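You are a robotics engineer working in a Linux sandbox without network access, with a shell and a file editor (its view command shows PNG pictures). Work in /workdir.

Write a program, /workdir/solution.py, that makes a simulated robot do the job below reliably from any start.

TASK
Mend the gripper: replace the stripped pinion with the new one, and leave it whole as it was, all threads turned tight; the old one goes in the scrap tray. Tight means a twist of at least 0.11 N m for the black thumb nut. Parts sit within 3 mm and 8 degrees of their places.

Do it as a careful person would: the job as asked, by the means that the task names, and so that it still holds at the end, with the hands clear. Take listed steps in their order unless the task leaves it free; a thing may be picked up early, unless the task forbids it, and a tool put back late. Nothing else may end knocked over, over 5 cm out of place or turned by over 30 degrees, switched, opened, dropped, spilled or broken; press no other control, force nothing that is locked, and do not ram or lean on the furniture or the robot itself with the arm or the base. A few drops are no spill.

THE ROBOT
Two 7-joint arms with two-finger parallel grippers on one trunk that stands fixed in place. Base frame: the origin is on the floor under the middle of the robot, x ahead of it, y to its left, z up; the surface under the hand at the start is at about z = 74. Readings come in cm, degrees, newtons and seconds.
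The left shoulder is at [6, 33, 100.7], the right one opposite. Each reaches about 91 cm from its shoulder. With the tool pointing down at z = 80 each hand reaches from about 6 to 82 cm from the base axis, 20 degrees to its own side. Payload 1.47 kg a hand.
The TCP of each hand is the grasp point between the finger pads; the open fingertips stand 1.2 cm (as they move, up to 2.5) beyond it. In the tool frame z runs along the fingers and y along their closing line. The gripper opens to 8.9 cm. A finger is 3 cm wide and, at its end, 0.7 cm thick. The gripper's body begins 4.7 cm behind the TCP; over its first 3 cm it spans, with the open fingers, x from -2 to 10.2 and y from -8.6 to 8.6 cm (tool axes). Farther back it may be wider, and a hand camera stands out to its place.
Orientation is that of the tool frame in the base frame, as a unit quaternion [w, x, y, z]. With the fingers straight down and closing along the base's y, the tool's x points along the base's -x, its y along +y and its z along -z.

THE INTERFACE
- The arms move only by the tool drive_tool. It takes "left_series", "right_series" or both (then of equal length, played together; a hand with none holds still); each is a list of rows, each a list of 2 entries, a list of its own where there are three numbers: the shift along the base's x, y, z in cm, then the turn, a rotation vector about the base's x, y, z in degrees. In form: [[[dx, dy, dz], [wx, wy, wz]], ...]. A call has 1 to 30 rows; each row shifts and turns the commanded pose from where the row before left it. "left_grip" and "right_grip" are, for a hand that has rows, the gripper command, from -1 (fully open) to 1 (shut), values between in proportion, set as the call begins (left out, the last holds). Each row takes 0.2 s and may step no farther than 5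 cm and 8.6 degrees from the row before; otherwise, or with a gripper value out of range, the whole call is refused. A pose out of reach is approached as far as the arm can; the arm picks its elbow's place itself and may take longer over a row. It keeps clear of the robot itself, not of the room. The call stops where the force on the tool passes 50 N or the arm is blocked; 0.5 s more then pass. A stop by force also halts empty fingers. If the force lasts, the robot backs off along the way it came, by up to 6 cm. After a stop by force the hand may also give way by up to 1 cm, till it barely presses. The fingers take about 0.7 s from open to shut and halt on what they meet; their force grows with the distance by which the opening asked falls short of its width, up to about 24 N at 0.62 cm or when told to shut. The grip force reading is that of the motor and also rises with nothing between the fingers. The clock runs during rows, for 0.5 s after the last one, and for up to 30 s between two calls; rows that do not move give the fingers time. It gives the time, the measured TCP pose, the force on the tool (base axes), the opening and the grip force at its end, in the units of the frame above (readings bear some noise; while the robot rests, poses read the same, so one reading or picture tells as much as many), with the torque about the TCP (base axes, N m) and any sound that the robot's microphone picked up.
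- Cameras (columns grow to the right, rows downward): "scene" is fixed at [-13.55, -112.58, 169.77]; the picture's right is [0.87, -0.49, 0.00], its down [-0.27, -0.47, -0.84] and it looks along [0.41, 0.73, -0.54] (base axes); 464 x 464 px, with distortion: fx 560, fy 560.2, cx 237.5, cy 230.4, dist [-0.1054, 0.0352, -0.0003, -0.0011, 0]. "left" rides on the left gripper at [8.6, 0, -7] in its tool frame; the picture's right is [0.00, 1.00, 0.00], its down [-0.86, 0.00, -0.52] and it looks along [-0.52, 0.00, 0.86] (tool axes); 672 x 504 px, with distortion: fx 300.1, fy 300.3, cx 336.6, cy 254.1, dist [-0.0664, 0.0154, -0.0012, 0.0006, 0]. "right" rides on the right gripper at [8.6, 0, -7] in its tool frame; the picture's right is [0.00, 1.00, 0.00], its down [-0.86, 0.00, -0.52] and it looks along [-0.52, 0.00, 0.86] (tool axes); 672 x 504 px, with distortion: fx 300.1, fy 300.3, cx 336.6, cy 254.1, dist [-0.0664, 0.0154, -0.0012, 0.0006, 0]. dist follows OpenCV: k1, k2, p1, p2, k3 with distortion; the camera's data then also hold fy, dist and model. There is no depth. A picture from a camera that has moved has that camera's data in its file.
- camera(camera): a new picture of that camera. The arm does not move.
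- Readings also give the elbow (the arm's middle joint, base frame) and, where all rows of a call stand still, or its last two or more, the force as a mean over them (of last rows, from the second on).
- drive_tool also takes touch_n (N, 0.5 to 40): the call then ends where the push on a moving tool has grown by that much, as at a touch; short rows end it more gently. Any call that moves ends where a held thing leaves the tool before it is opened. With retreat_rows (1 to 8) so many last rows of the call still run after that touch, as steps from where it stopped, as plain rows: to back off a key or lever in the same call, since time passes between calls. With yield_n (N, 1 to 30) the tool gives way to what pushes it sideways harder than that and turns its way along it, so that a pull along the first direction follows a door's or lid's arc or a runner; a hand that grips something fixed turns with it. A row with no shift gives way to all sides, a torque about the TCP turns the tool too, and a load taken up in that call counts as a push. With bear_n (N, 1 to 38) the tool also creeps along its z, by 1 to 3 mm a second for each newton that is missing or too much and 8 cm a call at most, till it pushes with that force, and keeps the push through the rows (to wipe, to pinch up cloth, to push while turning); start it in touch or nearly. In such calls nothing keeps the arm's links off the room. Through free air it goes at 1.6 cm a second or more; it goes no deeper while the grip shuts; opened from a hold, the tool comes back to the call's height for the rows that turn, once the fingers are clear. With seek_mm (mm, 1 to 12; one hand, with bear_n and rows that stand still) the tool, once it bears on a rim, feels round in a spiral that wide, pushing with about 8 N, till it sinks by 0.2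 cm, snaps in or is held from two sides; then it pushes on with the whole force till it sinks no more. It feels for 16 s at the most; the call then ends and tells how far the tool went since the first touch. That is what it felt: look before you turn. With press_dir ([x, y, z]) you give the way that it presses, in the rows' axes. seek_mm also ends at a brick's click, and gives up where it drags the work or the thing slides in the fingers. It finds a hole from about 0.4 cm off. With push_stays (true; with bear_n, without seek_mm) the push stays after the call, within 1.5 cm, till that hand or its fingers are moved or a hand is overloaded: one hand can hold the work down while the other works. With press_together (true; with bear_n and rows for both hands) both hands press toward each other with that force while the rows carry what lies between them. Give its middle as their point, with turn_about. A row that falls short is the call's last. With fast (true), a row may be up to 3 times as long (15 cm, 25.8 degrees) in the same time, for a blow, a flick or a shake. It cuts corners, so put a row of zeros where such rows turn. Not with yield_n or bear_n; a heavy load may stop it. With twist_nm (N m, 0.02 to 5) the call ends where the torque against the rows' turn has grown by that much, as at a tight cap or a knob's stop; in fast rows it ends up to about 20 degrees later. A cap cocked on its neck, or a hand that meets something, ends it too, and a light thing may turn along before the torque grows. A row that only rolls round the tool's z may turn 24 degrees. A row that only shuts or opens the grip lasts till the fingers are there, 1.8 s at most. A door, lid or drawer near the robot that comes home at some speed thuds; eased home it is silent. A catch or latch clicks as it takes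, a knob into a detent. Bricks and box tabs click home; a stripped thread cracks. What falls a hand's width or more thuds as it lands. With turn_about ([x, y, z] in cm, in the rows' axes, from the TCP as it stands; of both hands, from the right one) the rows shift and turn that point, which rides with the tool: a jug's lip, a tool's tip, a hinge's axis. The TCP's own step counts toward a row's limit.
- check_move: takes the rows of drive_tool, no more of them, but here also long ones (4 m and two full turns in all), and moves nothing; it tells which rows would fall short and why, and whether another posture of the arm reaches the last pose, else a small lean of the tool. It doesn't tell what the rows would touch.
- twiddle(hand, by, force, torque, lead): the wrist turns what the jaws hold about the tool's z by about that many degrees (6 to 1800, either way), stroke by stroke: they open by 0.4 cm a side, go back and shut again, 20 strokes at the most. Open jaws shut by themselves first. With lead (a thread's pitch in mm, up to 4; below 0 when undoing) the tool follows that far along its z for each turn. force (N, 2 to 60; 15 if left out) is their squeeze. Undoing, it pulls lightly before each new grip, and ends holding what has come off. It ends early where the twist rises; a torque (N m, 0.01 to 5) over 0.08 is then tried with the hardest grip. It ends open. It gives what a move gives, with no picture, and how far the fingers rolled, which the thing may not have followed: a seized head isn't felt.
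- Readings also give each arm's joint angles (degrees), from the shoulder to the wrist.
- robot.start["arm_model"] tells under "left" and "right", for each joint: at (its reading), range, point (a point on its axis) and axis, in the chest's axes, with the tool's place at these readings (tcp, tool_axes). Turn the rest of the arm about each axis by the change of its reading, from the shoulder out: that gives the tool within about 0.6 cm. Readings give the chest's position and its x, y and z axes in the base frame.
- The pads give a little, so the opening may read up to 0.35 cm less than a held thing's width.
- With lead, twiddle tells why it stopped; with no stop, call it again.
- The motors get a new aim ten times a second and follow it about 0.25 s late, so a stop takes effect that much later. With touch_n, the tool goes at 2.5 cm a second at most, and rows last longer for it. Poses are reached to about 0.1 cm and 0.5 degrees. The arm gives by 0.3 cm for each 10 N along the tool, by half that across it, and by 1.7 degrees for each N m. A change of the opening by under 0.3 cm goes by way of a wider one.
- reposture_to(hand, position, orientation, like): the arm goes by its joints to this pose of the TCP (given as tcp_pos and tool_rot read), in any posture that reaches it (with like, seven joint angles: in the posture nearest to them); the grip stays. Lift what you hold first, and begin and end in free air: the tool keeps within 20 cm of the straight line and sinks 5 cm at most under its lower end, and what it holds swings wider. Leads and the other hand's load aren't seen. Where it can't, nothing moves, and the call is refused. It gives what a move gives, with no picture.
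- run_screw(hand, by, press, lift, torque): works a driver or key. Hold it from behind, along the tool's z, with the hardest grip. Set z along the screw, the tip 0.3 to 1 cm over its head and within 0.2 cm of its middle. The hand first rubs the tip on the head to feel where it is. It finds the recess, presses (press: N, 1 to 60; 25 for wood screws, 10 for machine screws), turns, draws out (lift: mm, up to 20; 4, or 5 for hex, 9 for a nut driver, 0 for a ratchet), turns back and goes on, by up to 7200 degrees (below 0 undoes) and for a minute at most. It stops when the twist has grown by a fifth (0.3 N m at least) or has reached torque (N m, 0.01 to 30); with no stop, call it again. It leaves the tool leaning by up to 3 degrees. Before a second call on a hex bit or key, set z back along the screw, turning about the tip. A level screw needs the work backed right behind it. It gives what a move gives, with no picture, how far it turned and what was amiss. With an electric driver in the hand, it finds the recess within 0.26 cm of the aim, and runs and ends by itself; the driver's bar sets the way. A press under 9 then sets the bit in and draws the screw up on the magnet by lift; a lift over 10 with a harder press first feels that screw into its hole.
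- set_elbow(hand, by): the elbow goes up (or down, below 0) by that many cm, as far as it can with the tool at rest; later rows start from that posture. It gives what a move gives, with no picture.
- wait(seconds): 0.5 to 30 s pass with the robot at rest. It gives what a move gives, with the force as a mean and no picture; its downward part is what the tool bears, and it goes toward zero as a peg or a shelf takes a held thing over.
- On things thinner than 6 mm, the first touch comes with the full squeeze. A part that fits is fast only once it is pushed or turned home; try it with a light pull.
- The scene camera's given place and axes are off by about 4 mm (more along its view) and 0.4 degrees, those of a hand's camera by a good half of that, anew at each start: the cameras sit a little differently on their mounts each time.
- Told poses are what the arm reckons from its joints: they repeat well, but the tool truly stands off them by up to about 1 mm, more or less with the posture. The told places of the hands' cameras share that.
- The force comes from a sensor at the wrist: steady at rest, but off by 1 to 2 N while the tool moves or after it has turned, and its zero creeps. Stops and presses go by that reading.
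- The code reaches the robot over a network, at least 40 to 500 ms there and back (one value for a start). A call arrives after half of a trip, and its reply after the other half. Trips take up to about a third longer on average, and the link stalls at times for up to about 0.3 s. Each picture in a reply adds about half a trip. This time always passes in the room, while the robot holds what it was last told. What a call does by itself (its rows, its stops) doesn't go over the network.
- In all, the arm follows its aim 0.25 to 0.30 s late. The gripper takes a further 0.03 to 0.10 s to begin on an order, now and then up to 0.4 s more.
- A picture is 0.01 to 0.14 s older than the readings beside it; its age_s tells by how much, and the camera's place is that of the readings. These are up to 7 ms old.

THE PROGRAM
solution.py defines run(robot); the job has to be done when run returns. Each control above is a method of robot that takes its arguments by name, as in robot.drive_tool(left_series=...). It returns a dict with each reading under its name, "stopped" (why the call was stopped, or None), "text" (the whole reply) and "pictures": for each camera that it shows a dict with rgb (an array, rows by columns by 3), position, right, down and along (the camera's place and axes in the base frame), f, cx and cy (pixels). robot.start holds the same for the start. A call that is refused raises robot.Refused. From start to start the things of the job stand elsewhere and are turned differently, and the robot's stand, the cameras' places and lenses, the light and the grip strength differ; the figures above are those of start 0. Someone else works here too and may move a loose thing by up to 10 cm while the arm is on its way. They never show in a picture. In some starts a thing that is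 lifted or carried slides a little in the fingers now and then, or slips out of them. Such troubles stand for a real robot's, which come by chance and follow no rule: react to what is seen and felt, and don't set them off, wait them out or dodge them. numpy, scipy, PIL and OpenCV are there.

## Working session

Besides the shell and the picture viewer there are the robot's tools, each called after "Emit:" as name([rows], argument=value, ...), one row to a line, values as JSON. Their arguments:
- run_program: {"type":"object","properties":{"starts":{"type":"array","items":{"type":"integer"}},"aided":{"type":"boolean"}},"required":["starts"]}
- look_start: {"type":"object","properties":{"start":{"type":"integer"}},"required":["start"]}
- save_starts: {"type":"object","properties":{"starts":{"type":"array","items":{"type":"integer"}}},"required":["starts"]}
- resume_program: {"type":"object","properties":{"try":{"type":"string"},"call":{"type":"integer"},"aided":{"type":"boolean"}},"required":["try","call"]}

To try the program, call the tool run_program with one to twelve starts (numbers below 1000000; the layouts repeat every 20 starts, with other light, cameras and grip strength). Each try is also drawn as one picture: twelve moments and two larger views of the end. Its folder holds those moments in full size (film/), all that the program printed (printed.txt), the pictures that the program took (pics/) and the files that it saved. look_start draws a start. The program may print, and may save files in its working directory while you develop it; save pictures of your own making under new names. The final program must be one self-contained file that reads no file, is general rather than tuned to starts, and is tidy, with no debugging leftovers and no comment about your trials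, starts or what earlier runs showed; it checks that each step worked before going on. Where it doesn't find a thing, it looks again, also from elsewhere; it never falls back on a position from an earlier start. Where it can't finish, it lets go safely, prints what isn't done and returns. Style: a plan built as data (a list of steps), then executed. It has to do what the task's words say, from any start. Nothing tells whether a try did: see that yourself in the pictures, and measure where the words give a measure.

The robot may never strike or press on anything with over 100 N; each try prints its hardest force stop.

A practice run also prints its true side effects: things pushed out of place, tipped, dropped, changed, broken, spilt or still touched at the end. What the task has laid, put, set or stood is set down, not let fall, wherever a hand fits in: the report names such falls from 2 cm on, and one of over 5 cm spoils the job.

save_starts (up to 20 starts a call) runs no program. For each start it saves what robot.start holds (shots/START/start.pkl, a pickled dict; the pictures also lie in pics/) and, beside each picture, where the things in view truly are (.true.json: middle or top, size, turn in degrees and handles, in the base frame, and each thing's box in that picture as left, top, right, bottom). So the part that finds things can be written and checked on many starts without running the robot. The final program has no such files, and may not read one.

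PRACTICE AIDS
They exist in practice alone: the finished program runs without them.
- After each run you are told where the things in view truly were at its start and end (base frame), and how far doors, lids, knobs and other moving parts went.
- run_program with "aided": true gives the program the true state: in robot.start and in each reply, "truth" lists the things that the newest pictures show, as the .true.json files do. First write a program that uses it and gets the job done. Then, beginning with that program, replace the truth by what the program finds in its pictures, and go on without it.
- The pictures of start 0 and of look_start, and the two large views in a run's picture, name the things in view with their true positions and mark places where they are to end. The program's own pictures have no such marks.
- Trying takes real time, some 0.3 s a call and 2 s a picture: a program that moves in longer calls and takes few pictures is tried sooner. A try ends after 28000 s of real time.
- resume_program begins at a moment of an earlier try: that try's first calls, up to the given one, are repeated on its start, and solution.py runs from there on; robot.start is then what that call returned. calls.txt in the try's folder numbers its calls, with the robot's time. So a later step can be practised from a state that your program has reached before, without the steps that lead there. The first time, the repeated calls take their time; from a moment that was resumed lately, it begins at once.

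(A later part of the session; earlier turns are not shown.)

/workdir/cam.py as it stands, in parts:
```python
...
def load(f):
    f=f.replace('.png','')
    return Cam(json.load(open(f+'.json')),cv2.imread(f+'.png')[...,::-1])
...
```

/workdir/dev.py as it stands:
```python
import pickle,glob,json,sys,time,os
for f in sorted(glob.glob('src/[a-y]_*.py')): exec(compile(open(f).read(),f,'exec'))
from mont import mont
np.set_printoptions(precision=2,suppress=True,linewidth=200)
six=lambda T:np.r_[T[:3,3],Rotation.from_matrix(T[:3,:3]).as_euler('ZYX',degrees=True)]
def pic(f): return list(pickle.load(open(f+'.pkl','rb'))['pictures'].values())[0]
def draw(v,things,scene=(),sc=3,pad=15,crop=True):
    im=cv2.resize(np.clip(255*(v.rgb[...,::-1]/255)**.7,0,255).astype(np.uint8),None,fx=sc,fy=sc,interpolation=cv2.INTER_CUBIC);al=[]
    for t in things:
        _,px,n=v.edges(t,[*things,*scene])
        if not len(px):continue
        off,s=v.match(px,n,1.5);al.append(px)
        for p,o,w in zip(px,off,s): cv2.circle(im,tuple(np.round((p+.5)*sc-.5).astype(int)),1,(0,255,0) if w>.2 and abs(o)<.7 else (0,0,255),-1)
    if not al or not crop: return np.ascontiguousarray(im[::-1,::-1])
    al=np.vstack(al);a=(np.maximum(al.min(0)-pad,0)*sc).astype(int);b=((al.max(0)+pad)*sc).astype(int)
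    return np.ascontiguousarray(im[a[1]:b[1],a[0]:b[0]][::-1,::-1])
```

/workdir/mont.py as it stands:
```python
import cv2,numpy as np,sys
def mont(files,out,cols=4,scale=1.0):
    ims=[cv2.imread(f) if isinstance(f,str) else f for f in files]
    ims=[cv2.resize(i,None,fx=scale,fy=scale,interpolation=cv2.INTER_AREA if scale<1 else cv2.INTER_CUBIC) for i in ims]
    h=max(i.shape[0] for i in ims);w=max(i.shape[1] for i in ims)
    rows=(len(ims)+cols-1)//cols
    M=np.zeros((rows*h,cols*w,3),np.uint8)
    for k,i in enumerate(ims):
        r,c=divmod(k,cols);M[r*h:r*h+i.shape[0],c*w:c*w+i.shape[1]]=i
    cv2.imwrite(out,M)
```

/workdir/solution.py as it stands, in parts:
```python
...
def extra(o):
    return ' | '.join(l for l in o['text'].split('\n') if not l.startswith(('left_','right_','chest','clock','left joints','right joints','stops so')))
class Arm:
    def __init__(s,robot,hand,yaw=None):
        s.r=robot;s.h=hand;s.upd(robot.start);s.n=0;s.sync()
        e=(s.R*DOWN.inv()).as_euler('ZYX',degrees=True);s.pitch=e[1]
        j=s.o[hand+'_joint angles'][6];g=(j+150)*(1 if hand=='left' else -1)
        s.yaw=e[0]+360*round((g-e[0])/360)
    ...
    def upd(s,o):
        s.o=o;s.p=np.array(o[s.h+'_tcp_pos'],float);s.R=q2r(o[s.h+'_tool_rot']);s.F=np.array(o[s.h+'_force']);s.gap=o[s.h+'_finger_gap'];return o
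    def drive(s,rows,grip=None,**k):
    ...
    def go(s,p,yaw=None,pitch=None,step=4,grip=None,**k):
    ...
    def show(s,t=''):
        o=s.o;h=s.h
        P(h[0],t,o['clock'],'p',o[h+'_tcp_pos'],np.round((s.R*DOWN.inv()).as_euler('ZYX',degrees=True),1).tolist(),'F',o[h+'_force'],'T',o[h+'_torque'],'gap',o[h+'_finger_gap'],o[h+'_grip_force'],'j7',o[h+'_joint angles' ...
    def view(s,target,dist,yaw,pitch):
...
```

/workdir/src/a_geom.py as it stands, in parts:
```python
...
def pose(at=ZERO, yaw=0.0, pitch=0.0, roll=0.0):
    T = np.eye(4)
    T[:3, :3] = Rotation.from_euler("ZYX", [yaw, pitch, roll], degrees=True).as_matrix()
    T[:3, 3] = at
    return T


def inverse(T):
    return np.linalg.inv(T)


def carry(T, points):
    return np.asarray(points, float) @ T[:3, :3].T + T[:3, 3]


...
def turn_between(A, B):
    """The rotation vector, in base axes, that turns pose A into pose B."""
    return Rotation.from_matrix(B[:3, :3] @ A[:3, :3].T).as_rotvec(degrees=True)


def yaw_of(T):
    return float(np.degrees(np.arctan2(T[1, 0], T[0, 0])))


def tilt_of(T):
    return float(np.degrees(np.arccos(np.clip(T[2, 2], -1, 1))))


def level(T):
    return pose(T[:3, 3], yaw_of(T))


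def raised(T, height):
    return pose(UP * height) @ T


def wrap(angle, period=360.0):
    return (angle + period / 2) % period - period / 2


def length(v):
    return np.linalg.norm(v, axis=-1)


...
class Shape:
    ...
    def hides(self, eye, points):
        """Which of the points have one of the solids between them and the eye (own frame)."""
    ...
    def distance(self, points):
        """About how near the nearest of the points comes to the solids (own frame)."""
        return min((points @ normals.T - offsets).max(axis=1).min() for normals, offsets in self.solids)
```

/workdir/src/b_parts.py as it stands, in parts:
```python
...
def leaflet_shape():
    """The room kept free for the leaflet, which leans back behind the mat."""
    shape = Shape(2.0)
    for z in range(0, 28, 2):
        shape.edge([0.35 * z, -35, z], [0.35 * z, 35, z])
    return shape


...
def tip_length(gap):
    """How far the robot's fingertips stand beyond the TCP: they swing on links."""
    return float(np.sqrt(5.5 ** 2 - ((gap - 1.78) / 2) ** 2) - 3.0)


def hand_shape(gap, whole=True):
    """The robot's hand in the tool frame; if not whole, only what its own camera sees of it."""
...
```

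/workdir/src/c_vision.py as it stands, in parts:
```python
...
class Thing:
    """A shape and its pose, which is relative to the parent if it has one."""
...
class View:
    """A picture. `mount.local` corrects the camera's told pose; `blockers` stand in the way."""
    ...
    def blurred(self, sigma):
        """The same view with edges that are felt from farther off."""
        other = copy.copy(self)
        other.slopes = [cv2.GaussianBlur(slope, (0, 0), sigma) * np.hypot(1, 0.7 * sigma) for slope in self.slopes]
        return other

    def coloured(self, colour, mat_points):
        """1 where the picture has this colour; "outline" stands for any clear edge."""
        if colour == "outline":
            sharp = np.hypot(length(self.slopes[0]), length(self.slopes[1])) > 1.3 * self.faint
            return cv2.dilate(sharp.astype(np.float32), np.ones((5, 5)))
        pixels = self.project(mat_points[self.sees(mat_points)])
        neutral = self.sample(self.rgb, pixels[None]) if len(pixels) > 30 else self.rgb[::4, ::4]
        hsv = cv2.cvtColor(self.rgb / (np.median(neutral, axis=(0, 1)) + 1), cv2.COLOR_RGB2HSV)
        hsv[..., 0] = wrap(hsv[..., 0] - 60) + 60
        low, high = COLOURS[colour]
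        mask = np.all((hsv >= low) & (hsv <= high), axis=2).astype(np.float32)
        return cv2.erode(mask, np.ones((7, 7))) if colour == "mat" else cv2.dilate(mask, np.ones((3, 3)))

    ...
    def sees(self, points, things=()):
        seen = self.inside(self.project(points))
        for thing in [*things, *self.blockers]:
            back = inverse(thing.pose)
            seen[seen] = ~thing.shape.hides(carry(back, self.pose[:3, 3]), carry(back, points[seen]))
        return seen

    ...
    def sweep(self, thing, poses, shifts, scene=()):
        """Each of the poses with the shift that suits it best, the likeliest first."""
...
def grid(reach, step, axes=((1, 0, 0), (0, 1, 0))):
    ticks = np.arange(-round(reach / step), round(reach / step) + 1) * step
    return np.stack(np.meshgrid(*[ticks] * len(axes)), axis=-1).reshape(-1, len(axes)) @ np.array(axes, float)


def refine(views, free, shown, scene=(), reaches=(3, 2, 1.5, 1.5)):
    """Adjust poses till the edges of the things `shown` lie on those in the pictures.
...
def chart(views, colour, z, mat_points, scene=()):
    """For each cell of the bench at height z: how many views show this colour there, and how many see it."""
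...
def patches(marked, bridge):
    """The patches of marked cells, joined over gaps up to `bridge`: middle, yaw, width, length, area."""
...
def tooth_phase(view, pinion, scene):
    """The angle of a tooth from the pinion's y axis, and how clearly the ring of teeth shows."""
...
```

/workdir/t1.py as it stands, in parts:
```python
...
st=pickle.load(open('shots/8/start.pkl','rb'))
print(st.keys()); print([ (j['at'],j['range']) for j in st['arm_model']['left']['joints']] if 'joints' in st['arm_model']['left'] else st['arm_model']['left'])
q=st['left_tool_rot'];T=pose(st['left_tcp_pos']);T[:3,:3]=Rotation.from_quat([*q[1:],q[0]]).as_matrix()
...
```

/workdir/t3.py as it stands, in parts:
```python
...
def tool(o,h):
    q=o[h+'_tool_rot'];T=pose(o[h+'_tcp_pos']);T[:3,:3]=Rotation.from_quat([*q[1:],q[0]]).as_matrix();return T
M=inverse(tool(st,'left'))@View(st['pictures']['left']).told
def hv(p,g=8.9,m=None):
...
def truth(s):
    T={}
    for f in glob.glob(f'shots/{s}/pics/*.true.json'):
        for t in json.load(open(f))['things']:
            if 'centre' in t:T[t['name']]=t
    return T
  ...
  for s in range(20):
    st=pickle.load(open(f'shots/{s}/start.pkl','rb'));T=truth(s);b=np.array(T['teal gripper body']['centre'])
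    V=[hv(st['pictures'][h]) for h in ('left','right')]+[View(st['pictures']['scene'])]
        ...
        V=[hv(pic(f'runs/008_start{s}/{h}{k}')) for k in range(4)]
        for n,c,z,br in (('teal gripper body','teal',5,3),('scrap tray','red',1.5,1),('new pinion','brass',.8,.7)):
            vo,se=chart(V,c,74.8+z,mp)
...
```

View /workdir/v/a.png

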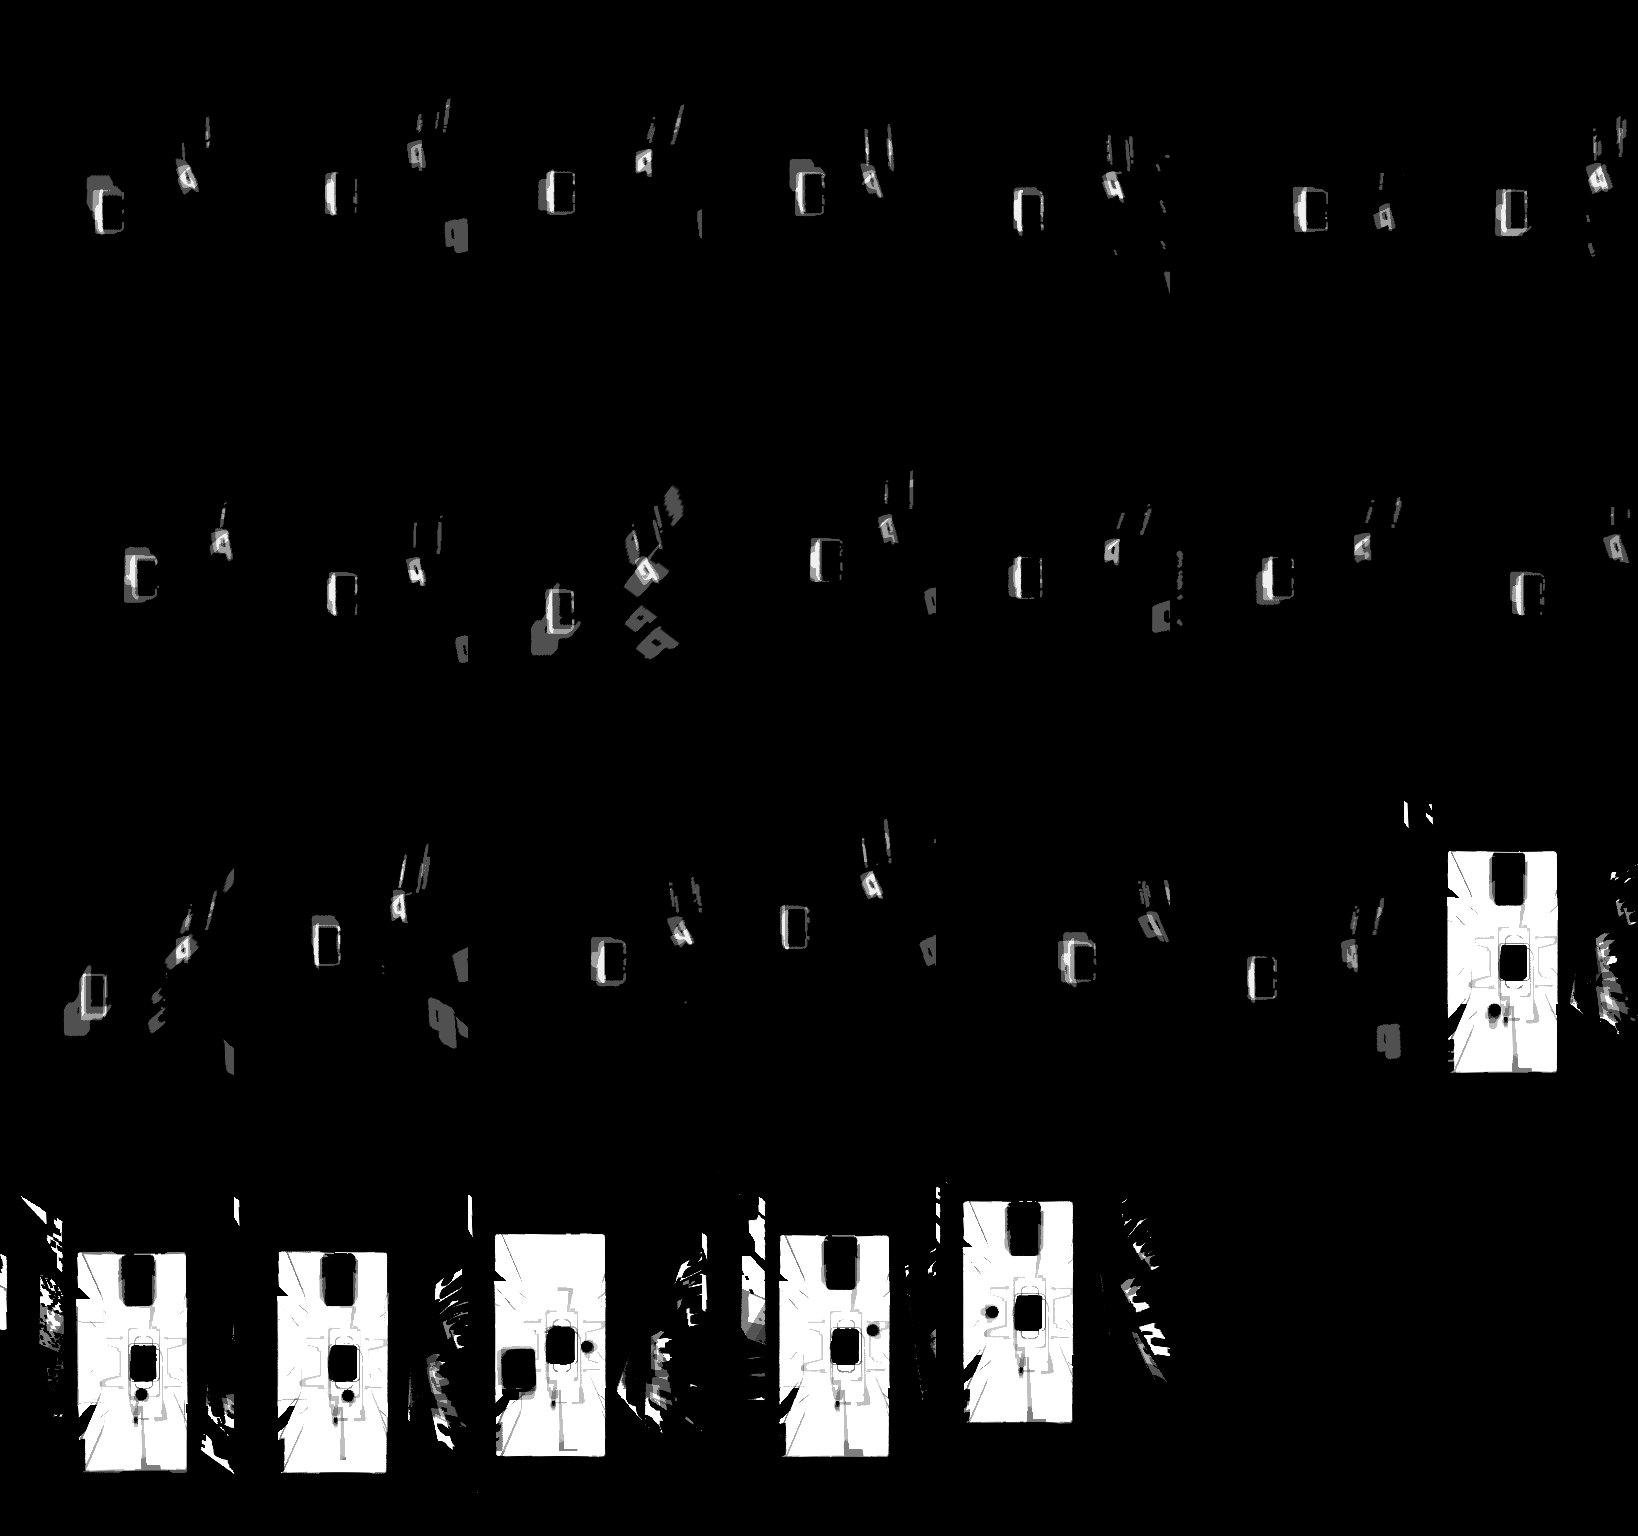

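```bash
cd /workdir && cat > src/d_arm.py <<'E'
# ---------------------------------------------------------------- the arms

DOWN = pose(pitch=180)  # the tool's pose at yaw 0: fingers down, camera toward the robot
OUTWARD, ACROSS = 270, 180  # times the side: yaws with the camera on the arm's own side, or on the far side
REACH = 71.0


class Trouble(Exception):
    """A step did not go as planned."""


def tool_pose(coordinates):
    return pose(coordinates[:3], *coordinates[3:]) @ DOWN


class Arm:
    """An arm. `aim` follows its commanded pose as x, y, z, yaw (unwrapped along the wrist's range), pitch, roll."""

    def __init__(self, robot, side):
        self.robot, self.side = robot, side
        self.name = "left" if side > 0 else "right"
        self.shoulder = np.add(robot.start["chest position"], robot.start["arm_model"][self.name]["point"][0])
        self.tool = Thing(self.name + " hand", None)
        self.mount = Thing(self.name + " camera", None, np.eye(4))
        self.load = None
        self.read(robot.start)
        self.aim = self.measured.copy()
        self.camera = inverse(self.tool.pose) @ View(robot.start["pictures"][self.name]).told

    def read(self, reply):
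        w, x, y, z = reply[self.name + "_tool_rot"]
        T = pose(reply[self.name + "_tcp_pos"])
        T[:3, :3] = Rotation.from_quat([x, y, z, w]).as_matrix()
        self.tool.local = T
        self.measured = self.coordinates(T, reply[self.name + "_joint angles"][6])
        self.gap = float(np.clip(reply[self.name + "_finger_gap"], 0, FULL_GAP))
        self.twist = reply[self.name + "_torque"][2]
        self.stop = reply.get("stopped") or ""
        self.heard = " ".join(line for line in reply["text"].splitlines() if line.startswith("heard"))

    def middle_yaw(self, at):
        """The yaw at which the wrist is in the middle of its range."""
        return np.degrees(np.arctan2(at[1] - self.shoulder[1], at[0] - self.shoulder[0])) + 180 * self.side

    def coordinates(self, T, wrist=0.0):
        yaw, pitch, roll = Rotation.from_matrix((T @ DOWN)[:3, :3]).as_euler("ZYX", degrees=True)
        near = self.middle_yaw(T[:3, 3]) + self.side * wrist
        return np.r_[T[:3, 3], near + wrap(yaw - near), pitch, roll]

    def reaches(self, T):
        at = T[:3, 3]
        return length((at - self.shoulder)[:2]) < REACH and abs(self.coordinates(T)[3] - self.middle_yaw(at)) < 172

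    def drive(self, rows, gap=None, **options):
        """Play the rows. Gives False if they ended at the touch or twist asked for."""
        options[self.name + "_series"] = np.reshape(rows, (-1, 2, 3)).astype(float).tolist()
        if gap is not None:
            options[self.name + "_grip"] = float(np.clip(1 - 2 * gap / FULL_GAP, -1, 1))
        try:
            self.read(self.robot.drive_tool(**options))
        except self.robot.Refused as refusal:
            raise Trouble(f"a move was refused: {refusal}") from refusal
        unasked = self.stop and ("asked" not in self.stop or "other arm" in self.stop)
        if unasked or (self.load and self.gap < 0.4):
            self.aim = self.measured.copy()
            raise Trouble(self.stop or f"the {self.load.name} has left the hand")
        return not self.stop

    def move(self, *goals, pace=3.0, touch=None):
        """Go through the poses at `pace` cm a row. Gives False if a push of `touch` N ended it."""
        way = [self.aim]
        for goal in goals:
            step = self.coordinates(goal) - way[-1]
            count = int(max(length(step[:3]) / pace, np.abs(step[3:]).sum() / 8.3)) + 1
            way += [way[-1] + step * min(k + 1, count) / count for k in range(count + 1)]
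        for first in range(0, len(way) - 1, 30):
            leg = np.array(way[first:first + 31])
            poses = [tool_pose(c) for c in leg]
            rows = [np.r_[(B - A)[:3, 3], turn_between(A, B)] for A, B in zip(poses, poses[1:])]
            if not self.drive(rows, **({"touch_n": touch} if touch else {})):
                line = np.vstack([np.linspace(a, b, 20) for a, b in zip(leg, leg[1:])])
                self.aim = line[np.argmin(length(line[:, :3] - self.measured[:3]))]
                return False
            self.aim = leg[-1]
        miss = self.measured - self.aim
        if length(miss[:3]) > 1 or length(miss[3:]) > 5:
            self.aim = self.measured.copy()
            raise Trouble(f"the {self.name} arm fell short of its goal")
        if not touch:
            self.aim = self.aim + 0.4 * miss
        return True

    def shift(self, by, **options):
        return self.move(pose(by) @ tool_pose(self.aim), **options)

    def grip(self, gap):
        self.drive(np.zeros(6), gap)

    def roll(self, angle, gap=None, to=None, pace=23.5, **options):
        """Set the gap, step to the point `to`, then roll about the fingers (counter-clockwise from above)."""
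        start = tool_pose(self.aim)
        count = int(abs(angle) / pace) + 1
        step = ZERO if to is None else to - self.aim[:3]
        rows = [np.zeros(6)] * (gap is not None) + [np.r_[step, ZERO]] * (to is not None)
        rows += [np.r_[ZERO, -start[:3, 2] * angle / count]] * count
        if not self.drive(rows, gap, **options):
            self.aim = self.measured.copy()
            return False
        self.aim = self.coordinates(pose(step) @ start @ pose(yaw=-angle))
        self.aim[3] = self.measured[3] + wrap(self.aim[3] - self.measured[3])
        return True

    def wiggle(self, radius, swing, press=3.0):
        """Go once round a small circle, swinging the yaw to and fro, while pressing lightly."""
        a = np.linspace(0, 2 * np.pi, 9)
        ring = np.c_[radius * np.cos(a), radius * np.sin(a), np.zeros((9, 3)), swing * np.sin(2 * a)]
        self.drive(np.diff(np.vstack([np.zeros(6), ring, np.zeros(6)]), axis=0), bear_n=press)
        self.aim[2] = self.measured[2] - 0.02 * press


E
cat > src/e_bench.py <<'E'
# ---------------------------------------------------------------- the things on the bench

ON_MAT = [0.4, 0.4, 0.04, 0.25, 0.25, 4]  # leeway of something that stands on the mat
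SEEN = 0.5  # the share of its edges that must show for a thing to count as seen

# Per kind of part: its colour and the height at which that shows; the width gripped, the opening
# before, the fingertips' height on it and the yaws it may be gripped at; the turn after which it
# looks the same; its leeway when mounted; the pitch and roll at which it can come to rest.
ALL_ROUND = range(0, 360, 15)
KINDS = {
    "body": dict(shape=body_shape, colour="teal", middle=4.5, period=180),
    "tray": dict(shape=tray_shape, colour="red", middle=1.8, period=180),
    "rack": dict(shape=rack_shape, play=[0.04, 0.3, 0.01, 0.2, 1.5, 0.7]),
    "finger": dict(shape=finger_shape, colour="orange", middle=1.0, width=1.79, opening=4.0, grip=2.15,
                   yaws=[OUTWARD], period=360, play=[0.1, 0.3, 0.15, 1, 2, 1],
                   rests=[(0, 0), (0, 90), (0, -90), (0, -100), (-90, 0), (110, 0)]),
    "nut": dict(shape=nut_shape, colour="black", middle=0.6, width=1.5, opening=3.0, grip=0.2,
                yaws=ALL_ROUND, period=0, play=[0.02, 0.02, 0.3, 0.5, 0.5, 0], rests=[(0, 0), (90, 0)]),
    "cover": dict(shape=cover_shape, colour="outline", middle=0.3, width=4.0, opening=5.4, grip=0.55,
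                  yaws=[0, 180], period=180, play=[0.02, 0.02, 0.15, 0.3, 0.3, 0.2], rests=[(0, 0), (0, 180)]),
    "pinion": dict(shape=pinion_shape, colour="brass", middle=0.8, width=1.5, opening=3.0, grip=1.25,
                   yaws=ALL_ROUND, period=0, play=[0.03, 0.03, 0.15, 0.3, 0.3, 0],
                   rests=[(0, 0), (115, 0), (180, 0)]),
}


class Part(Thing):
    """A thing of one of the KINDS. `seat` is its place on the body; `lost` says that it must be looked for."""

    rests = [(0, 0)]

    def __init__(self, name, kind, seat=None, parent=None, **changes):
        self.__dict__.update(KINDS[kind], **changes)
        super().__init__(name, self.shape(), np.eye(4) if seat is None else seat.copy(), parent)
        self.kind, self.seat, self.lost = kind, seat, parent is None

    @property
    def offset(self):
        """How far a mounted part is from its seat, in the seat's axes."""
        return (inverse(self.seat) @ self.local)[:3, 3]


def end(side):
    return pose(yaw=90 - 90 * side)


class Bench:
    """What is known about the things on the bench, and the looks that keep it up to date."""

    def __init__(self, robot):
        self.robot = robot
        self.arms = {side: Arm(robot, side) for side in (1, -1)}
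        self.body = body = Part("gripper body", "body")
        self.tray = Part("scrap tray", "tray")
        self.cover = Part("cover", "cover", pose(UP * DECK), body)
        self.old_pinion = Part("stripped pinion", "pinion", pose(UP * FLOOR), body, colour="beige")
        self.new_pinion = Part("new pinion", "pinion", pose(UP * FLOOR))
        self.racks, self.nuts, self.fingers = (
            {side: Part(f"{arm.name} {kind}", kind, end(side) @ pose(at), body) for side, arm in self.arms.items()}
            for kind, at in (("rack", [*POST, FLOOR]), ("nut", [*STUD, COVER_TOP]), ("finger", [0, POST[1], 5.48])))
        self.parts = [body, self.tray, self.cover, self.old_pinion, self.new_pinion,
                      *self.racks.values(), *self.nuts.values(), *self.fingers.values()]
        self.leaflet = Thing("leaflet", leaflet_shape(), pose([100, 0, 0]))
        self.mat_z = 74.8  # a first guess, replaced by touching the mat
        between = (self.arms[1].tool.at + self.arms[-1].tool.at) / 2
        self.mat_points = grid(12, 1.5) + [between[0] + 5, between[1], self.mat_z]
        self.bare = np.zeros(CELLS.shape[:2], bool)
        self.near_mat = np.ones(CELLS.shape[:2], bool)

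    @property
    def scene(self):
        """The things whose places are known, except those in a hand."""
        return [part for part in self.parts if not part.lost and
                (part.parent is None or (part.parent is self.body and not self.body.lost))]

    def mounted(self, part):
        return part.parent is self.body

    def view(self, arm, picture):
        view = View(picture, arm.mount)
        arm.tool.local = view.told @ inverse(arm.camera)
        view.blockers = [Thing("hand", hand_shape(other.gap, other is not arm), other.tool.pose)
                         for other in self.arms.values()]
        return view

    def look(self, arm):
        view = self.view(arm, self.robot.camera(camera=arm.name)["pictures"][arm.name])
        if arm.load:
            self.sight_load(view, arm)
            view.blockers.append(Thing("load", arm.load.shape, arm.load.pose))
        return view

    def sight_load(self, view, arm):
        """See whether the held part has slid or swivelled between the pads."""
        part, tool = arm.load, arm.tool.pose
        pivot = tool @ pose(carry(part.local, UP * (part.grip + 0.5)))
        poses = [pivot @ pose(pitch=angle) @ inverse(pivot) @ part.pose for angle in range(-20, 21, 4)]
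        guesses = view.blurred(1.5).sweep(part, poses, grid(1.2, 0.1, (tool[:3, 0], tool[:3, 2])))
        T, support = best_fit([view], part, guesses[:2], [0.1, 0.1, 0.1, 2, 2, 0.5], ())
        if support > max(view.support(part) + 0.15, SEEN):
            part.put(T, arm.tool)

    def sight(self, view, part):
        """Measure anew a part that is about where it was. Gives whether it is there."""
        if self.mounted(part):
            loose = np.array(part.play[:3]) > 0.12
            start = self.body.pose @ part.seat
            way = start[:3, np.argmax(part.play[:3])]
            poses = [start @ pose(part.offset * loose)]
            shifts, leeway = grid(0.8, 0.04, [way]), part.play
        else:
            start = level(part.pose) if tilt_of(part.pose) < 4 else part.pose
            if abs(start[2, 3] - self.mat_z) < 0.25:
                start[2, 3] = self.mat_z
            poses = [start @ pose(yaw=yaw) for yaw in (range(-6, 7, 2) if part.period else [0])]
            shifts, leeway = grid(1.0, 0.1), ON_MAT
        guesses = view.blurred(1.2).sweep(part, poses, shifts, self.scene)
        T, support = best_fit([view], part, [*guesses[:1], poses[len(poses) // 2]], leeway, self.scene)
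        if support > SEEN:
            part.put(T, part.parent)
        return support > SEEN

    def confirm(self, view, *parts):
        for part in parts:
            if not self.sight(view, part):
                part.lost = part.kind != "rack"
                raise Trouble(f"the {part.name} is not where it was")

    def identify(self, views, part):
        """Look for a lost part in the views: by its colour first, then by its shape. Gives whether it is found."""
        votes, seen = chart(views, part.colour, self.mat_z + part.middle, self.mat_points, self.scene)
        marked = (votes > 0.45 * seen) & (votes > min(len(views), 2) - 0.7) & self.near_mat
        radius = length(np.ptp(part.shape.corners, axis=0)) / 2
        best = (None, SEEN)
        for middle, *_ in sorted(patches(marked, radius / 2), key=lambda patch: -patch[4])[:3]:
            middle[2] = self.mat_z
            near = [view for view in views if view.sees(middle[None] + UP * part.middle, self.scene)[0]]
            near = sorted(near, key=lambda view: length(view.pose[:3, 3] - middle))[:2]
            if not near:
                continue
            step = 0.1 + 0.03 * radius
            poses = self.resting_poses(part, middle, np.degrees(3 * step / radius))
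            guesses = near[0].blurred(8 * step).sweep(part, poses, grid(0.6 * radius + 0.2, step), self.scene)
            fits = [best_fit([view], part, guesses[:4], [0.3, 0.3, 0.3, 0.5, 0.5, 5], self.scene) for view in near]
            support = np.mean([fit[1] for fit in fits])
            if support > best[1]:
                best = (fits[0][0], support)
        if best[0] is not None:
            part.put(best[0])
            part.lost = False
        return not part.lost

    def resting_poses(self, part, middle, yaw_step):
        poses = []
        for pitch, roll in part.rests:
            lying = pose(pitch=pitch, roll=roll)
            corners = carry(lying, part.shape.corners)
            lying = pose(-np.r_[(corners.min(axis=0) + corners.max(axis=0))[:2] / 2, corners[:, 2].min()]) @ lying
            period = part.period or (360 if pitch % 180 else 1)
            poses += [pose(middle, yaw) @ lying for yaw in np.arange(-period / 2, period / 2, yaw_step)]
        return poses

    def map_mat(self, views):
        """Find the mat's outline and where it is bare."""
        votes, seen = chart(views, "mat", self.mat_z, grid(12, 1.5) + self.body.at, self.scene)
        plain = votes > 0.65 * seen
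        middle, yaw, width, long, _ = max(patches(plain, 0), key=lambda patch: patch[4])
        mat = pose(middle + UP * self.mat_z, yaw)
        beyond = (np.abs(carry(inverse(mat), CELLS)[..., :2]) - [width / 2, long / 2]).max(axis=2)
        self.bare, self.near_mat = plain & (beyond < 0), beyond < 3
        self.mat_points = CELLS[::5, ::5][self.bare[::5, ::5]] + UP * self.mat_z
        self.leaflet.put(pose([CELLS[beyond < 0][:, 0].max() + 2.5, middle[1], self.mat_z]))

    def update_bare(self, view):
        votes, seen = chart([view], "mat", self.mat_z, self.mat_points, self.scene)
        fresh = cv2.erode(seen, np.ones((5, 5))) * (length((CELLS - view.pose[:3, 3])[..., :2]) < 20) > 0
        self.bare[fresh & (votes < 0.5)] = False


E
cat > src/f_hands.py <<'E'
# ---------------------------------------------------------------- handling parts

LOOK_HEIGHT = 5.5  # a part is measured from this far above its grasp


class Hands(Bench):
    """Moving about the bench, and taking, laying down and inserting parts."""

    steadier = None  # the arm that holds the body still

    def room(self, arm, poses, gap, without=None):
        """The least distance of the hand and its load, at these poses, from the things on the bench."""
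        points = np.vstack([thing.points for thing in [*self.scene, self.leaflet] if thing is not without])
        shapes = [(hand_shape(gap), np.eye(4))] + ([(arm.load.shape, arm.load.local)] if arm.load else [])
        return min(shape.distance(carry(inverse(T @ local), points)) for T in poses for shape, local in shapes)

    def travel(self, arm, goal):
        """Go up, across and down to the goal, no higher than the things in between call for."""
        start, finish = arm.aim.copy(), arm.coordinates(goal)
        lowest = max(start[2], finish[2], (self.mat_z + 19) * self.body.lost)
        for height in lowest + np.arange(12):
            start[2] = finish[2] = height
            way = [tool_pose(c) for c in np.linspace(start, finish, 25)]
            if height > self.mat_z + 18 or self.room(arm, way, arm.gap) > 0.7:
                break
        corners = [T for T, z in ((way[0], arm.aim[2]), (way[-1], goal[2, 3])) if height > z + 0.3]
        arm.move(*corners, goal, pace=2.5 if arm.load else 3.5)

    def withdraw(self, arm):
        """Take an arm out of the other one's way."""
        if self.steadier is arm:
            arm.grip(FULL_GAP)
            self.steadier = None
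            arm.shift(-8 * arm.tool.pose[:3, 2], pace=2)
        y = arm.side * max(40, arm.side * self.body.at[1] + 34)
        if arm.side * (y - arm.aim[1]) > 1:
            self.travel(arm, pose([36, y, self.mat_z + 25], arm.side * 240) @ DOWN)

    def alone(self, side):
        """The arm of that side, with the bench to itself."""
        if self.steadier:
            self.withdraw(self.steadier)
        self.withdraw(self.arms[-side])
        return self.arms[side]

    def nearer(self, at):
        return min(self.arms, key=lambda side: length(at - self.arms[side].shoulder))

    def steadied(self, side):
        """The arm of that side, with the other hand holding the body by its far end."""
        helper = self.arms[-side]
        if self.steadier is not helper:
            self.alone(-side)
            self.travel(helper, level(self.body.pose) @ end(-side) @ pose([0, 8, 16], OUTWARD) @ DOWN)
            helper.grip(FULL_GAP)
            self.confirm(self.look(helper), self.body)
            tips = level(self.body.pose) @ end(-side) @ pose([0, 2.7, 4.1], OUTWARD, -33) @ DOWN
            helper.move(tips @ pose(UP * -7.5))
            self.steadier = helper
            if not helper.move(tips @ pose(UP * -tip_length(7.2)), pace=0.5, touch=5):
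                raise Trouble("the steadying hand met something")
            helper.grip(0)
            if abs(helper.gap - 7) > 0.4:
                raise Trouble("the steadying hand missed the body")
            helper.shift(UP * -0.2, touch=15)
        return self.arms[side]

    def grasp(self, arm, part, yaw=OUTWARD):
        """The tool pose for gripping the part from above: near the yaw given, but with room for the hand."""
        base = level(part.pose) if tilt_of(part.pose) < 6 else part.pose

        def merit(T):
            room = 0 if self.mounted(part) else min(self.room(arm, [T], part.opening, part), 1.2)
            return 10 * arm.reaches(T) + room - abs(arm.coordinates(T)[3] - arm.side * yaw) / 300

        height = part.grip + tip_length(part.width)
        return max((base @ pose(UP * height, turn) @ DOWN for turn in part.yaws), key=merit)

    def approach(self, arm, part, yaw=OUTWARD):
        """Open the hand above the part and measure it there. Gives the grasp."""
        for _ in range(3):
            before = part.at
            self.travel(arm, raised(self.grasp(arm, part, yaw), LOOK_HEIGHT))
            if abs(arm.gap - part.opening) > 0.2:
                arm.grip(part.opening)
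            view = self.look(arm)
            self.confirm(view, *[self.body] * self.mounted(part), part)
            if length(part.at - before) < 0.7:
                break
        if part is self.new_pinion:
            part.put(part.pose @ pose(yaw=tooth_phase(view, part, self.scene)[0]), part.parent)
        return self.grasp(arm, part, arm.side * arm.aim[3])

    def reach_down(self, arm, part, grasp):
        arm.move(grasp @ pose(UP * -min(part.shape.corners[:, 2].max() + 1, LOOK_HEIGHT)), pace=1.5)
        if not arm.move(grasp, pace=0.4, touch=4) and length(arm.tool.at - grasp[:3, 3]) > 0.3:
            raise Trouble(f"the hand met something on its way to the {part.name}")

    def close_on(self, arm, part):
        arm.grip(0)
        if abs(arm.gap - part.width) > 0.3:
            raise Trouble(f"the grip on the {part.name} failed")

    def hold(self, arm, part):
        """Make the gripped part the hand's load, and measure how it sits between the pads."""
        part.put(level(part.pose) if tilt_of(part.pose) < 6 else part.pose, arm.tool)
        part.local[1, 3] = 0
        T, _ = best_fit([self.look(arm)], part, [part.pose], [0.1, 0.1, 0.02, 0.3, 0.3, 1.5], self.scene)
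        part.put(T, arm.tool)
        arm.load = part

    def take(self, arm, part, yaw=OUTWARD):
        self.reach_down(arm, part, self.approach(arm, part, yaw))
        self.close_on(arm, part)
        self.hold(arm, part)

    def pick_up(self, arm, part, yaw=OUTWARD):
        self.take(arm, part, yaw)
        if not arm.shift(UP * 1.9, pace=0.25, touch=5):
            raise Trouble(f"the {part.name} sticks")

    def release(self, arm, parent=None):
        """Open the hand and leave the load where it is."""
        part, arm.load = arm.load, None
        part.put(part.pose, parent)
        arm.grip(part.opening)

    def rise_and_confirm(self, arm, part):
        arm.shift(UP * LOOK_HEIGHT, pace=1.5)
        self.confirm(self.look(arm), *[self.body] * self.mounted(part), part)

    def set_down(self, arm, place):
        """Lower the load, which hangs above the place, till it stands, and let go."""
        part = arm.load
        goal = place @ inverse(part.local)
        arm.move(raised(goal, arm.aim[2] - goal[2, 3]))
        if arm.move(raised(goal, 0.7), pace=0.5, touch=4):
            arm.move(raised(goal, -0.8), pace=0.1, touch=2)
        if part.at[2] - place[2, 3] > 0.9:
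            raise Trouble(f"something is in the way under the {part.name}")
        self.release(arm)
        part.put(place)
        self.rise_and_confirm(arm, part)

    def parking_place(self, arm):
        """A bare spot on the arm's side of the mat where its load is in nobody's way."""
        part = arm.load
        free = cv2.distanceTransform(self.bare.astype(np.uint8), cv2.DIST_L2, 3) * CELL
        spots = CELLS[::3, ::3][free[::3, ::3] > 2] + UP * self.mat_z
        others = cKDTree(np.vstack([thing.points[:, :2] for thing in [*self.scene, self.leaflet]]))
        blemishes = cKDTree(CELLS[~self.bare & self.near_mat][:, :2])
        wanted = self.body.at + [-11, arm.side * 8, 0]
        in_hand = yaw_of(DOWN @ part.local)
        for spacing in (5, 3.5, 2):
            for spot in spots[np.argsort(length(spots - wanted))]:
                x, y, _ = spot - self.body.at
                if arm.side * y < spacing + 1 or abs(x) < (9.5 if part.kind == "finger" else 5):
                    continue
                for yaw in (OUTWARD, ACROSS):
                    place = pose(spot, arm.side * yaw + in_hand)
                    outline = carry(place, part.shape.samples[::4, :3])[:, :2]
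                    goal = place @ inverse(part.local)
                    if (others.query(outline)[0].min() > spacing and blemishes.query(outline)[0].min() > spacing / 3
                            and arm.reaches(goal) and self.room(arm, [goal], part.opening) > 1):
                        return place
        raise Trouble(f"there is no free spot for the {part.name}")

    def park(self, arm):
        for _ in range(4):
            place = self.parking_place(arm)
            self.travel(arm, raised(place, 3.5) @ inverse(arm.load.local))
            self.update_bare(self.look(arm))
            under = arm.load.shape.hides(UP * 100, carry(inverse(place), CELLS[~self.bare] + UP * (self.mat_z - 1)))
            if under.sum() < 3:
                return self.set_down(arm, place)
        raise Trouble(f"there is no free spot for the {arm.load.name}")

    def height_over_seat(self, part):
        return (inverse(self.body.pose @ part.seat) @ part.pose)[2, 3]

    def insert(self, arm, target, entry, home, swing):
        """Lower the load onto the body till it is less than `home` above its seat.

        `target(view)` gives its pose on the body. It first meets the body at the height `entry`;
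        wherever it comes to a halt, it is wiggled, with `swing` degrees of yaw."""
        part = arm.load

        def above(seat, height):
            return raised(self.body.pose @ seat, height) @ inverse(part.local)

        seat = target(None)
        self.travel(arm, above(seat, entry + 2.5))
        for height in (entry + 0.7, entry + 0.35):
            view = self.look(arm)
            self.confirm(view, self.body)
            seat = target(view) if height > entry + 0.5 else seat
            arm.move(above(seat, self.height_over_seat(part)), above(seat, height), pace=1)
        arm.move(above(seat, -0.3), pace=0.1, touch=2.5)
        radius = 0.06
        for _ in range(10):
            height = self.height_over_seat(part)
            if height < home:
                return
            if radius > 0.3:
                break
            arm.wiggle(radius, swing * min(radius / 0.08, 2))
            radius = 0.06 if self.height_over_seat(part) < height - 0.2 else radius + 0.045
        raise Trouble(f"the {part.name} does not go in")

    def look_round(self, arm, at, height):
        """Four pictures from above a point, a quarter turn apart."""
        reach = at[:2] - arm.shoulder[:2]
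        at = np.r_[arm.shoulder[:2] + reach * min(1, (REACH - 2) / length(reach)), self.mat_z + height]
        way = 1 if arm.aim[3] < arm.middle_yaw(at) else -1
        self.travel(arm, pose(at, arm.middle_yaw(at) - 135 * way) @ DOWN)
        if arm.gap < FULL_GAP - 0.2:
            arm.grip(FULL_GAP)
        views = [self.look(arm)]
        for _ in range(3):
            arm.roll(90 * way)
            views.append(self.look(arm))
        return views

    def find_lost(self):
        """Look for each lost part: from above its last place, then from all over the mat."""
        middle = self.mat_points.mean(axis=0)
        for part in self.parts:
            last = [part.at] if part.at[2] > 0 else []
            for at in last + [middle + [x, y, 0] for x, y in ((0, 0), (0, 20), (0, -20), (-12, 10), (-12, -10))]:
                if part.lost:
                    at[0] = min(at[0], self.leaflet.at[0] - 8)
                    self.identify(self.look_round(self.alone(self.nearer(at)), at, 16), part)
            if part.lost:
                raise Trouble(f"the {part.name} cannot be found")

    def free_hands(self):
        """Bring both hands into free air, with whatever they still hold laid on the mat."""
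        for arm in self.arms.values():
            if arm is self.steadier:
                continue
            part, arm.load = arm.load, None
            if part:
                arm.grip(0)
                if arm.gap > 0.4:
                    arm.load = part
                else:
                    part.put(part.pose)
                    part.lost = True
            if not arm.load:
                arm.grip(max(arm.gap + 0.8, 2.5))
            if arm.aim[2] < self.mat_z + 15:
                arm.shift(UP * (3 if arm.load else LOOK_HEIGHT), pace=0.5, touch=15)
        for arm in self.arms.values():
            if arm.load:
                self.park(self.alone(arm.side))

    def recover(self):
        self.free_hands()
        self.find_lost()


E
cat > src/g_job.py <<'E'
# ---------------------------------------------------------------- the steps of the job

TIGHT = 0.11  # N m, as the task asks
TIGHTEN_TO = 0.155


class Mender(Hands):
    """The steps of the job. Each checks its outcome, raises Trouble if it is amiss, and can be begun again."""

    def find_gripper(self):
        pictures = self.robot.start["pictures"]
        views = [self.view(arm, pictures[arm.name]) for arm in self.arms.values()]
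        if self.body.lost and not self.identify([*views, View(pictures["scene"])], self.body):
            raise Trouble("the gripper does not show in the first pictures")

    def touch_mat(self, arm):
        free = cv2.distanceTransform(self.bare.astype(np.uint8), cv2.DIST_L2, 3) * CELL
        spots = CELLS[::3, ::3][free[::3, ::3] > 3.5] + UP * (self.mat_z + tip_length(1.8))
        for spot in spots[np.argsort(length(spots - self.body.at - [-10, 14 * arm.side, 0]))]:
            goal = pose(spot, arm.side * OUTWARD) @ DOWN
            if self.room(arm, [goal], FULL_GAP) > 1.5:
                break
        else:
            raise Trouble("there is no bare spot on the mat")
        self.travel(arm, raised(goal, 3.5))
        arm.grip(1.8)
        if arm.move(raised(goal, 0.6), pace=0.5, touch=4):
            arm.move(raised(goal, -1.5), pace=0.1, touch=2)
        z = arm.tool.at[2] - tip_length(1.8) - 0.03
        arm.shift(UP * 3.5)
        if abs(z - self.mat_z) > 0.35:
            self.bare[length((CELLS - spot)[..., :2]) < 4] = False
            raise Trouble("the hand came down on something other than the mat")
        self.mat_z = z

    def calibrate(self, side):
        """Find how the hand's camera really sits, from pictures of the gripper taken from all sides."""
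        arm, body = self.alone(side), self.body
        arm.mount.local = np.eye(4)
        views = self.look_round(arm, body.at, 15.7)
        seen = []
        for view in views:
            guesses = view.blurred(2.5).sweep(body, [body.pose @ pose(yaw=yaw) for yaw in (-3, 0, 3)],
                                              grid(1.2, 0.2, np.eye(3)), self.scene)
            seen.append(best_fit([view], body, guesses[:2], [0.3, 0.3, 0.3, 0.5, 0.5, 3], self.scene)[0])
        middle = np.median([T[:3, 3] for T in seen], axis=0)
        body.put(pose([*middle[:2], self.mat_z], np.median([yaw_of(T) for T in seen])))
        arm.move(body.pose @ end(side) @ pose([-2 * side, 8, 14], OUTWARD) @ DOWN)
        views.append(self.look(arm))
        self.map_mat(views)
        for part in (self.tray, self.new_pinion):
            part.lost = True
            self.identify(views, part)
        self.touch_mat(arm)
        body.local[2, 3] = self.mat_z
        shown = [body, self.cover, self.old_pinion, *self.nuts.values(), *self.fingers.values()]
        free = {arm.mount: [0.3, 0.3, 0.3, 0.4, 0.4, 0.4]}
        refine(views, free, shown, reaches=(12, 10, 8, 6, 5, 4))
        free[body] = [0.1, 0.1, 0.01, 0.2, 0.2, 0.5]
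        free.update({finger: [0.1, 0.1, 0.03, 1, 2, 1] for finger in self.fingers.values()})
        refine(views, free, shown, reaches=(4, 3, 3, 2, 2, 1.5, 1.5))
        if min(view.support(body, self.scene) for view in views) < SEEN:
            body.lost = True
            raise Trouble("the pictures of the gripper do not agree")

    def pull_finger(self, side):
        finger = self.fingers[side]
        if self.mounted(finger):
            arm = self.steadied(side)
            self.take(arm, finger)
            if not arm.shift(UP * 1.6, pace=0.12, touch=25):
                self.release(arm, self.body)
                raise Trouble(f"the {finger.name} does not come off")
            self.park(arm)

    def nut_stroke(self, arm, nut):
        """The lowest and highest yaw of a stroke that keeps the hand clear of the other one."""
        far = min(315, abs(arm.middle_yaw(nut.at)) + 172)
        return sorted([arm.side * ACROSS, arm.side * far])

    def nut_grip(self, nut, rise):
        """Where the TCP grips a nut that stands this far up its stud."""
        return carry(self.body.pose @ nut.seat, UP * (rise + nut.grip + tip_length(nut.width)))

    def reach_nut(self, arm, nut, yaw):
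        self.approach(arm, nut)
        arm.move(pose(self.nut_grip(nut, 2.2), arm.side * OUTWARD) @ DOWN)
        self.confirm(self.look(arm), self.body, nut)
        rise = float(np.clip(nut.offset[2], 0, THREAD_LENGTH))
        self.reach_down(arm, nut, pose(self.nut_grip(nut, rise), yaw) @ DOWN)
        return rise

    def undo_nut(self, side):
        nut = self.nuts[side]
        if not self.mounted(nut):
            return
        arm = self.steadied(side)
        low, high = self.nut_stroke(arm, nut)
        rise = self.reach_nut(arm, nut, low)
        while rise < 2 * THREAD_LENGTH:
            rise += THREAD_PITCH * (high - low) / 360
            grip = self.nut_grip(nut, min(rise, THREAD_LENGTH))
            arm.roll(high - arm.aim[3], gap=0)
            if abs(arm.gap - nut.width) > 0.3:
                nut.lost = True
                raise Trouble(f"the {nut.name} is not between the fingers")
            if rise > THREAD_LENGTH + 0.03:
                if arm.shift(UP * 0.7, pace=0.1, touch=4):
                    nut.put(pose(arm.tool.at - UP * (nut.grip + tip_length(nut.width))))
                    self.hold(arm, nut)
                    arm.shift(UP * 1.0)
                    return self.park(arm)
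                arm.move(pose(grip, high) @ DOWN)
            arm.roll(low - arm.aim[3], gap=2.4, to=grip)
        raise Trouble(f"the {nut.name} does not come off")

    def lift_cover(self):
        if self.mounted(self.cover):
            arm = self.alone(-self.nearer(self.new_pinion.at))
            self.pick_up(arm, self.cover, ACROSS)
            self.park(arm)

    def scrap_pinion(self):
        pinion, tray = self.old_pinion, self.tray
        arm = self.alone(self.nearer(tray.at))
        self.pick_up(arm, pinion)
        places = [pose([*tray.at[:2], self.mat_z + 0.4], yaw_of(pinion.pose) + wrap(turn)) for turn in ALL_ROUND]

        def merit(place):
            goal = place @ inverse(pinion.local)
            room = min(self.room(arm, [goal], pinion.opening, tray), 1.5)
            return 10 * arm.reaches(goal) + room - abs(arm.coordinates(goal)[3] - arm.aim[3]) / 300

        place = max(places, key=merit)
        self.travel(arm, raised(place, 7) @ inverse(pinion.local))
        self.confirm(self.look(arm), tray)
        place[:2, 3] = tray.at[:2]
        self.set_down(arm, place)

    def gauge_racks(self, arm):
        """Measure both racks. Gives how far out from its place each one stands."""
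        self.travel(arm, level(self.body.pose) @ pose([0, 0, 12], arm.side * ACROSS) @ DOWN)
        arm.grip(FULL_GAP)
        self.confirm(self.look(arm), self.body, *self.racks.values())
        return {side: rack.offset[1] for side, rack in self.racks.items()}

    def centre_racks(self, tolerance):
        """Slide a rack that is off its place back there, by closing the hand on its post."""
        arm = self.alone(min(self.arms, key=lambda side: length(self.arms[side].tool.at - self.body.at)))
        for _ in range(4):
            offsets = self.gauge_racks(arm)
            side = max(offsets, key=lambda side: abs(offsets[side]))
            if abs(offsets[side]) < tolerance:
                return
            at = carry(self.body.pose @ end(side), [POST[0] + 1.15, POST[1], COVER_TOP + 0.3 + tip_length(1)])
            grasp = pose(at, arm.aim[3]) @ DOWN
            arm.grip(1.6 + 2 * abs(offsets[side]))
            self.reach_down(arm, self.racks[side], grasp)
            arm.grip(1.0)
            arm.grip(1.8)
            arm.shift(UP * 3, pace=1.5)
        raise Trouble("the racks do not stay in their places")

    def fit_pinion(self):
        pinion = self.new_pinion
        if self.mounted(pinion):
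            return
        arm = self.alone(self.nearer(pinion.at))
        self.pick_up(arm, pinion)
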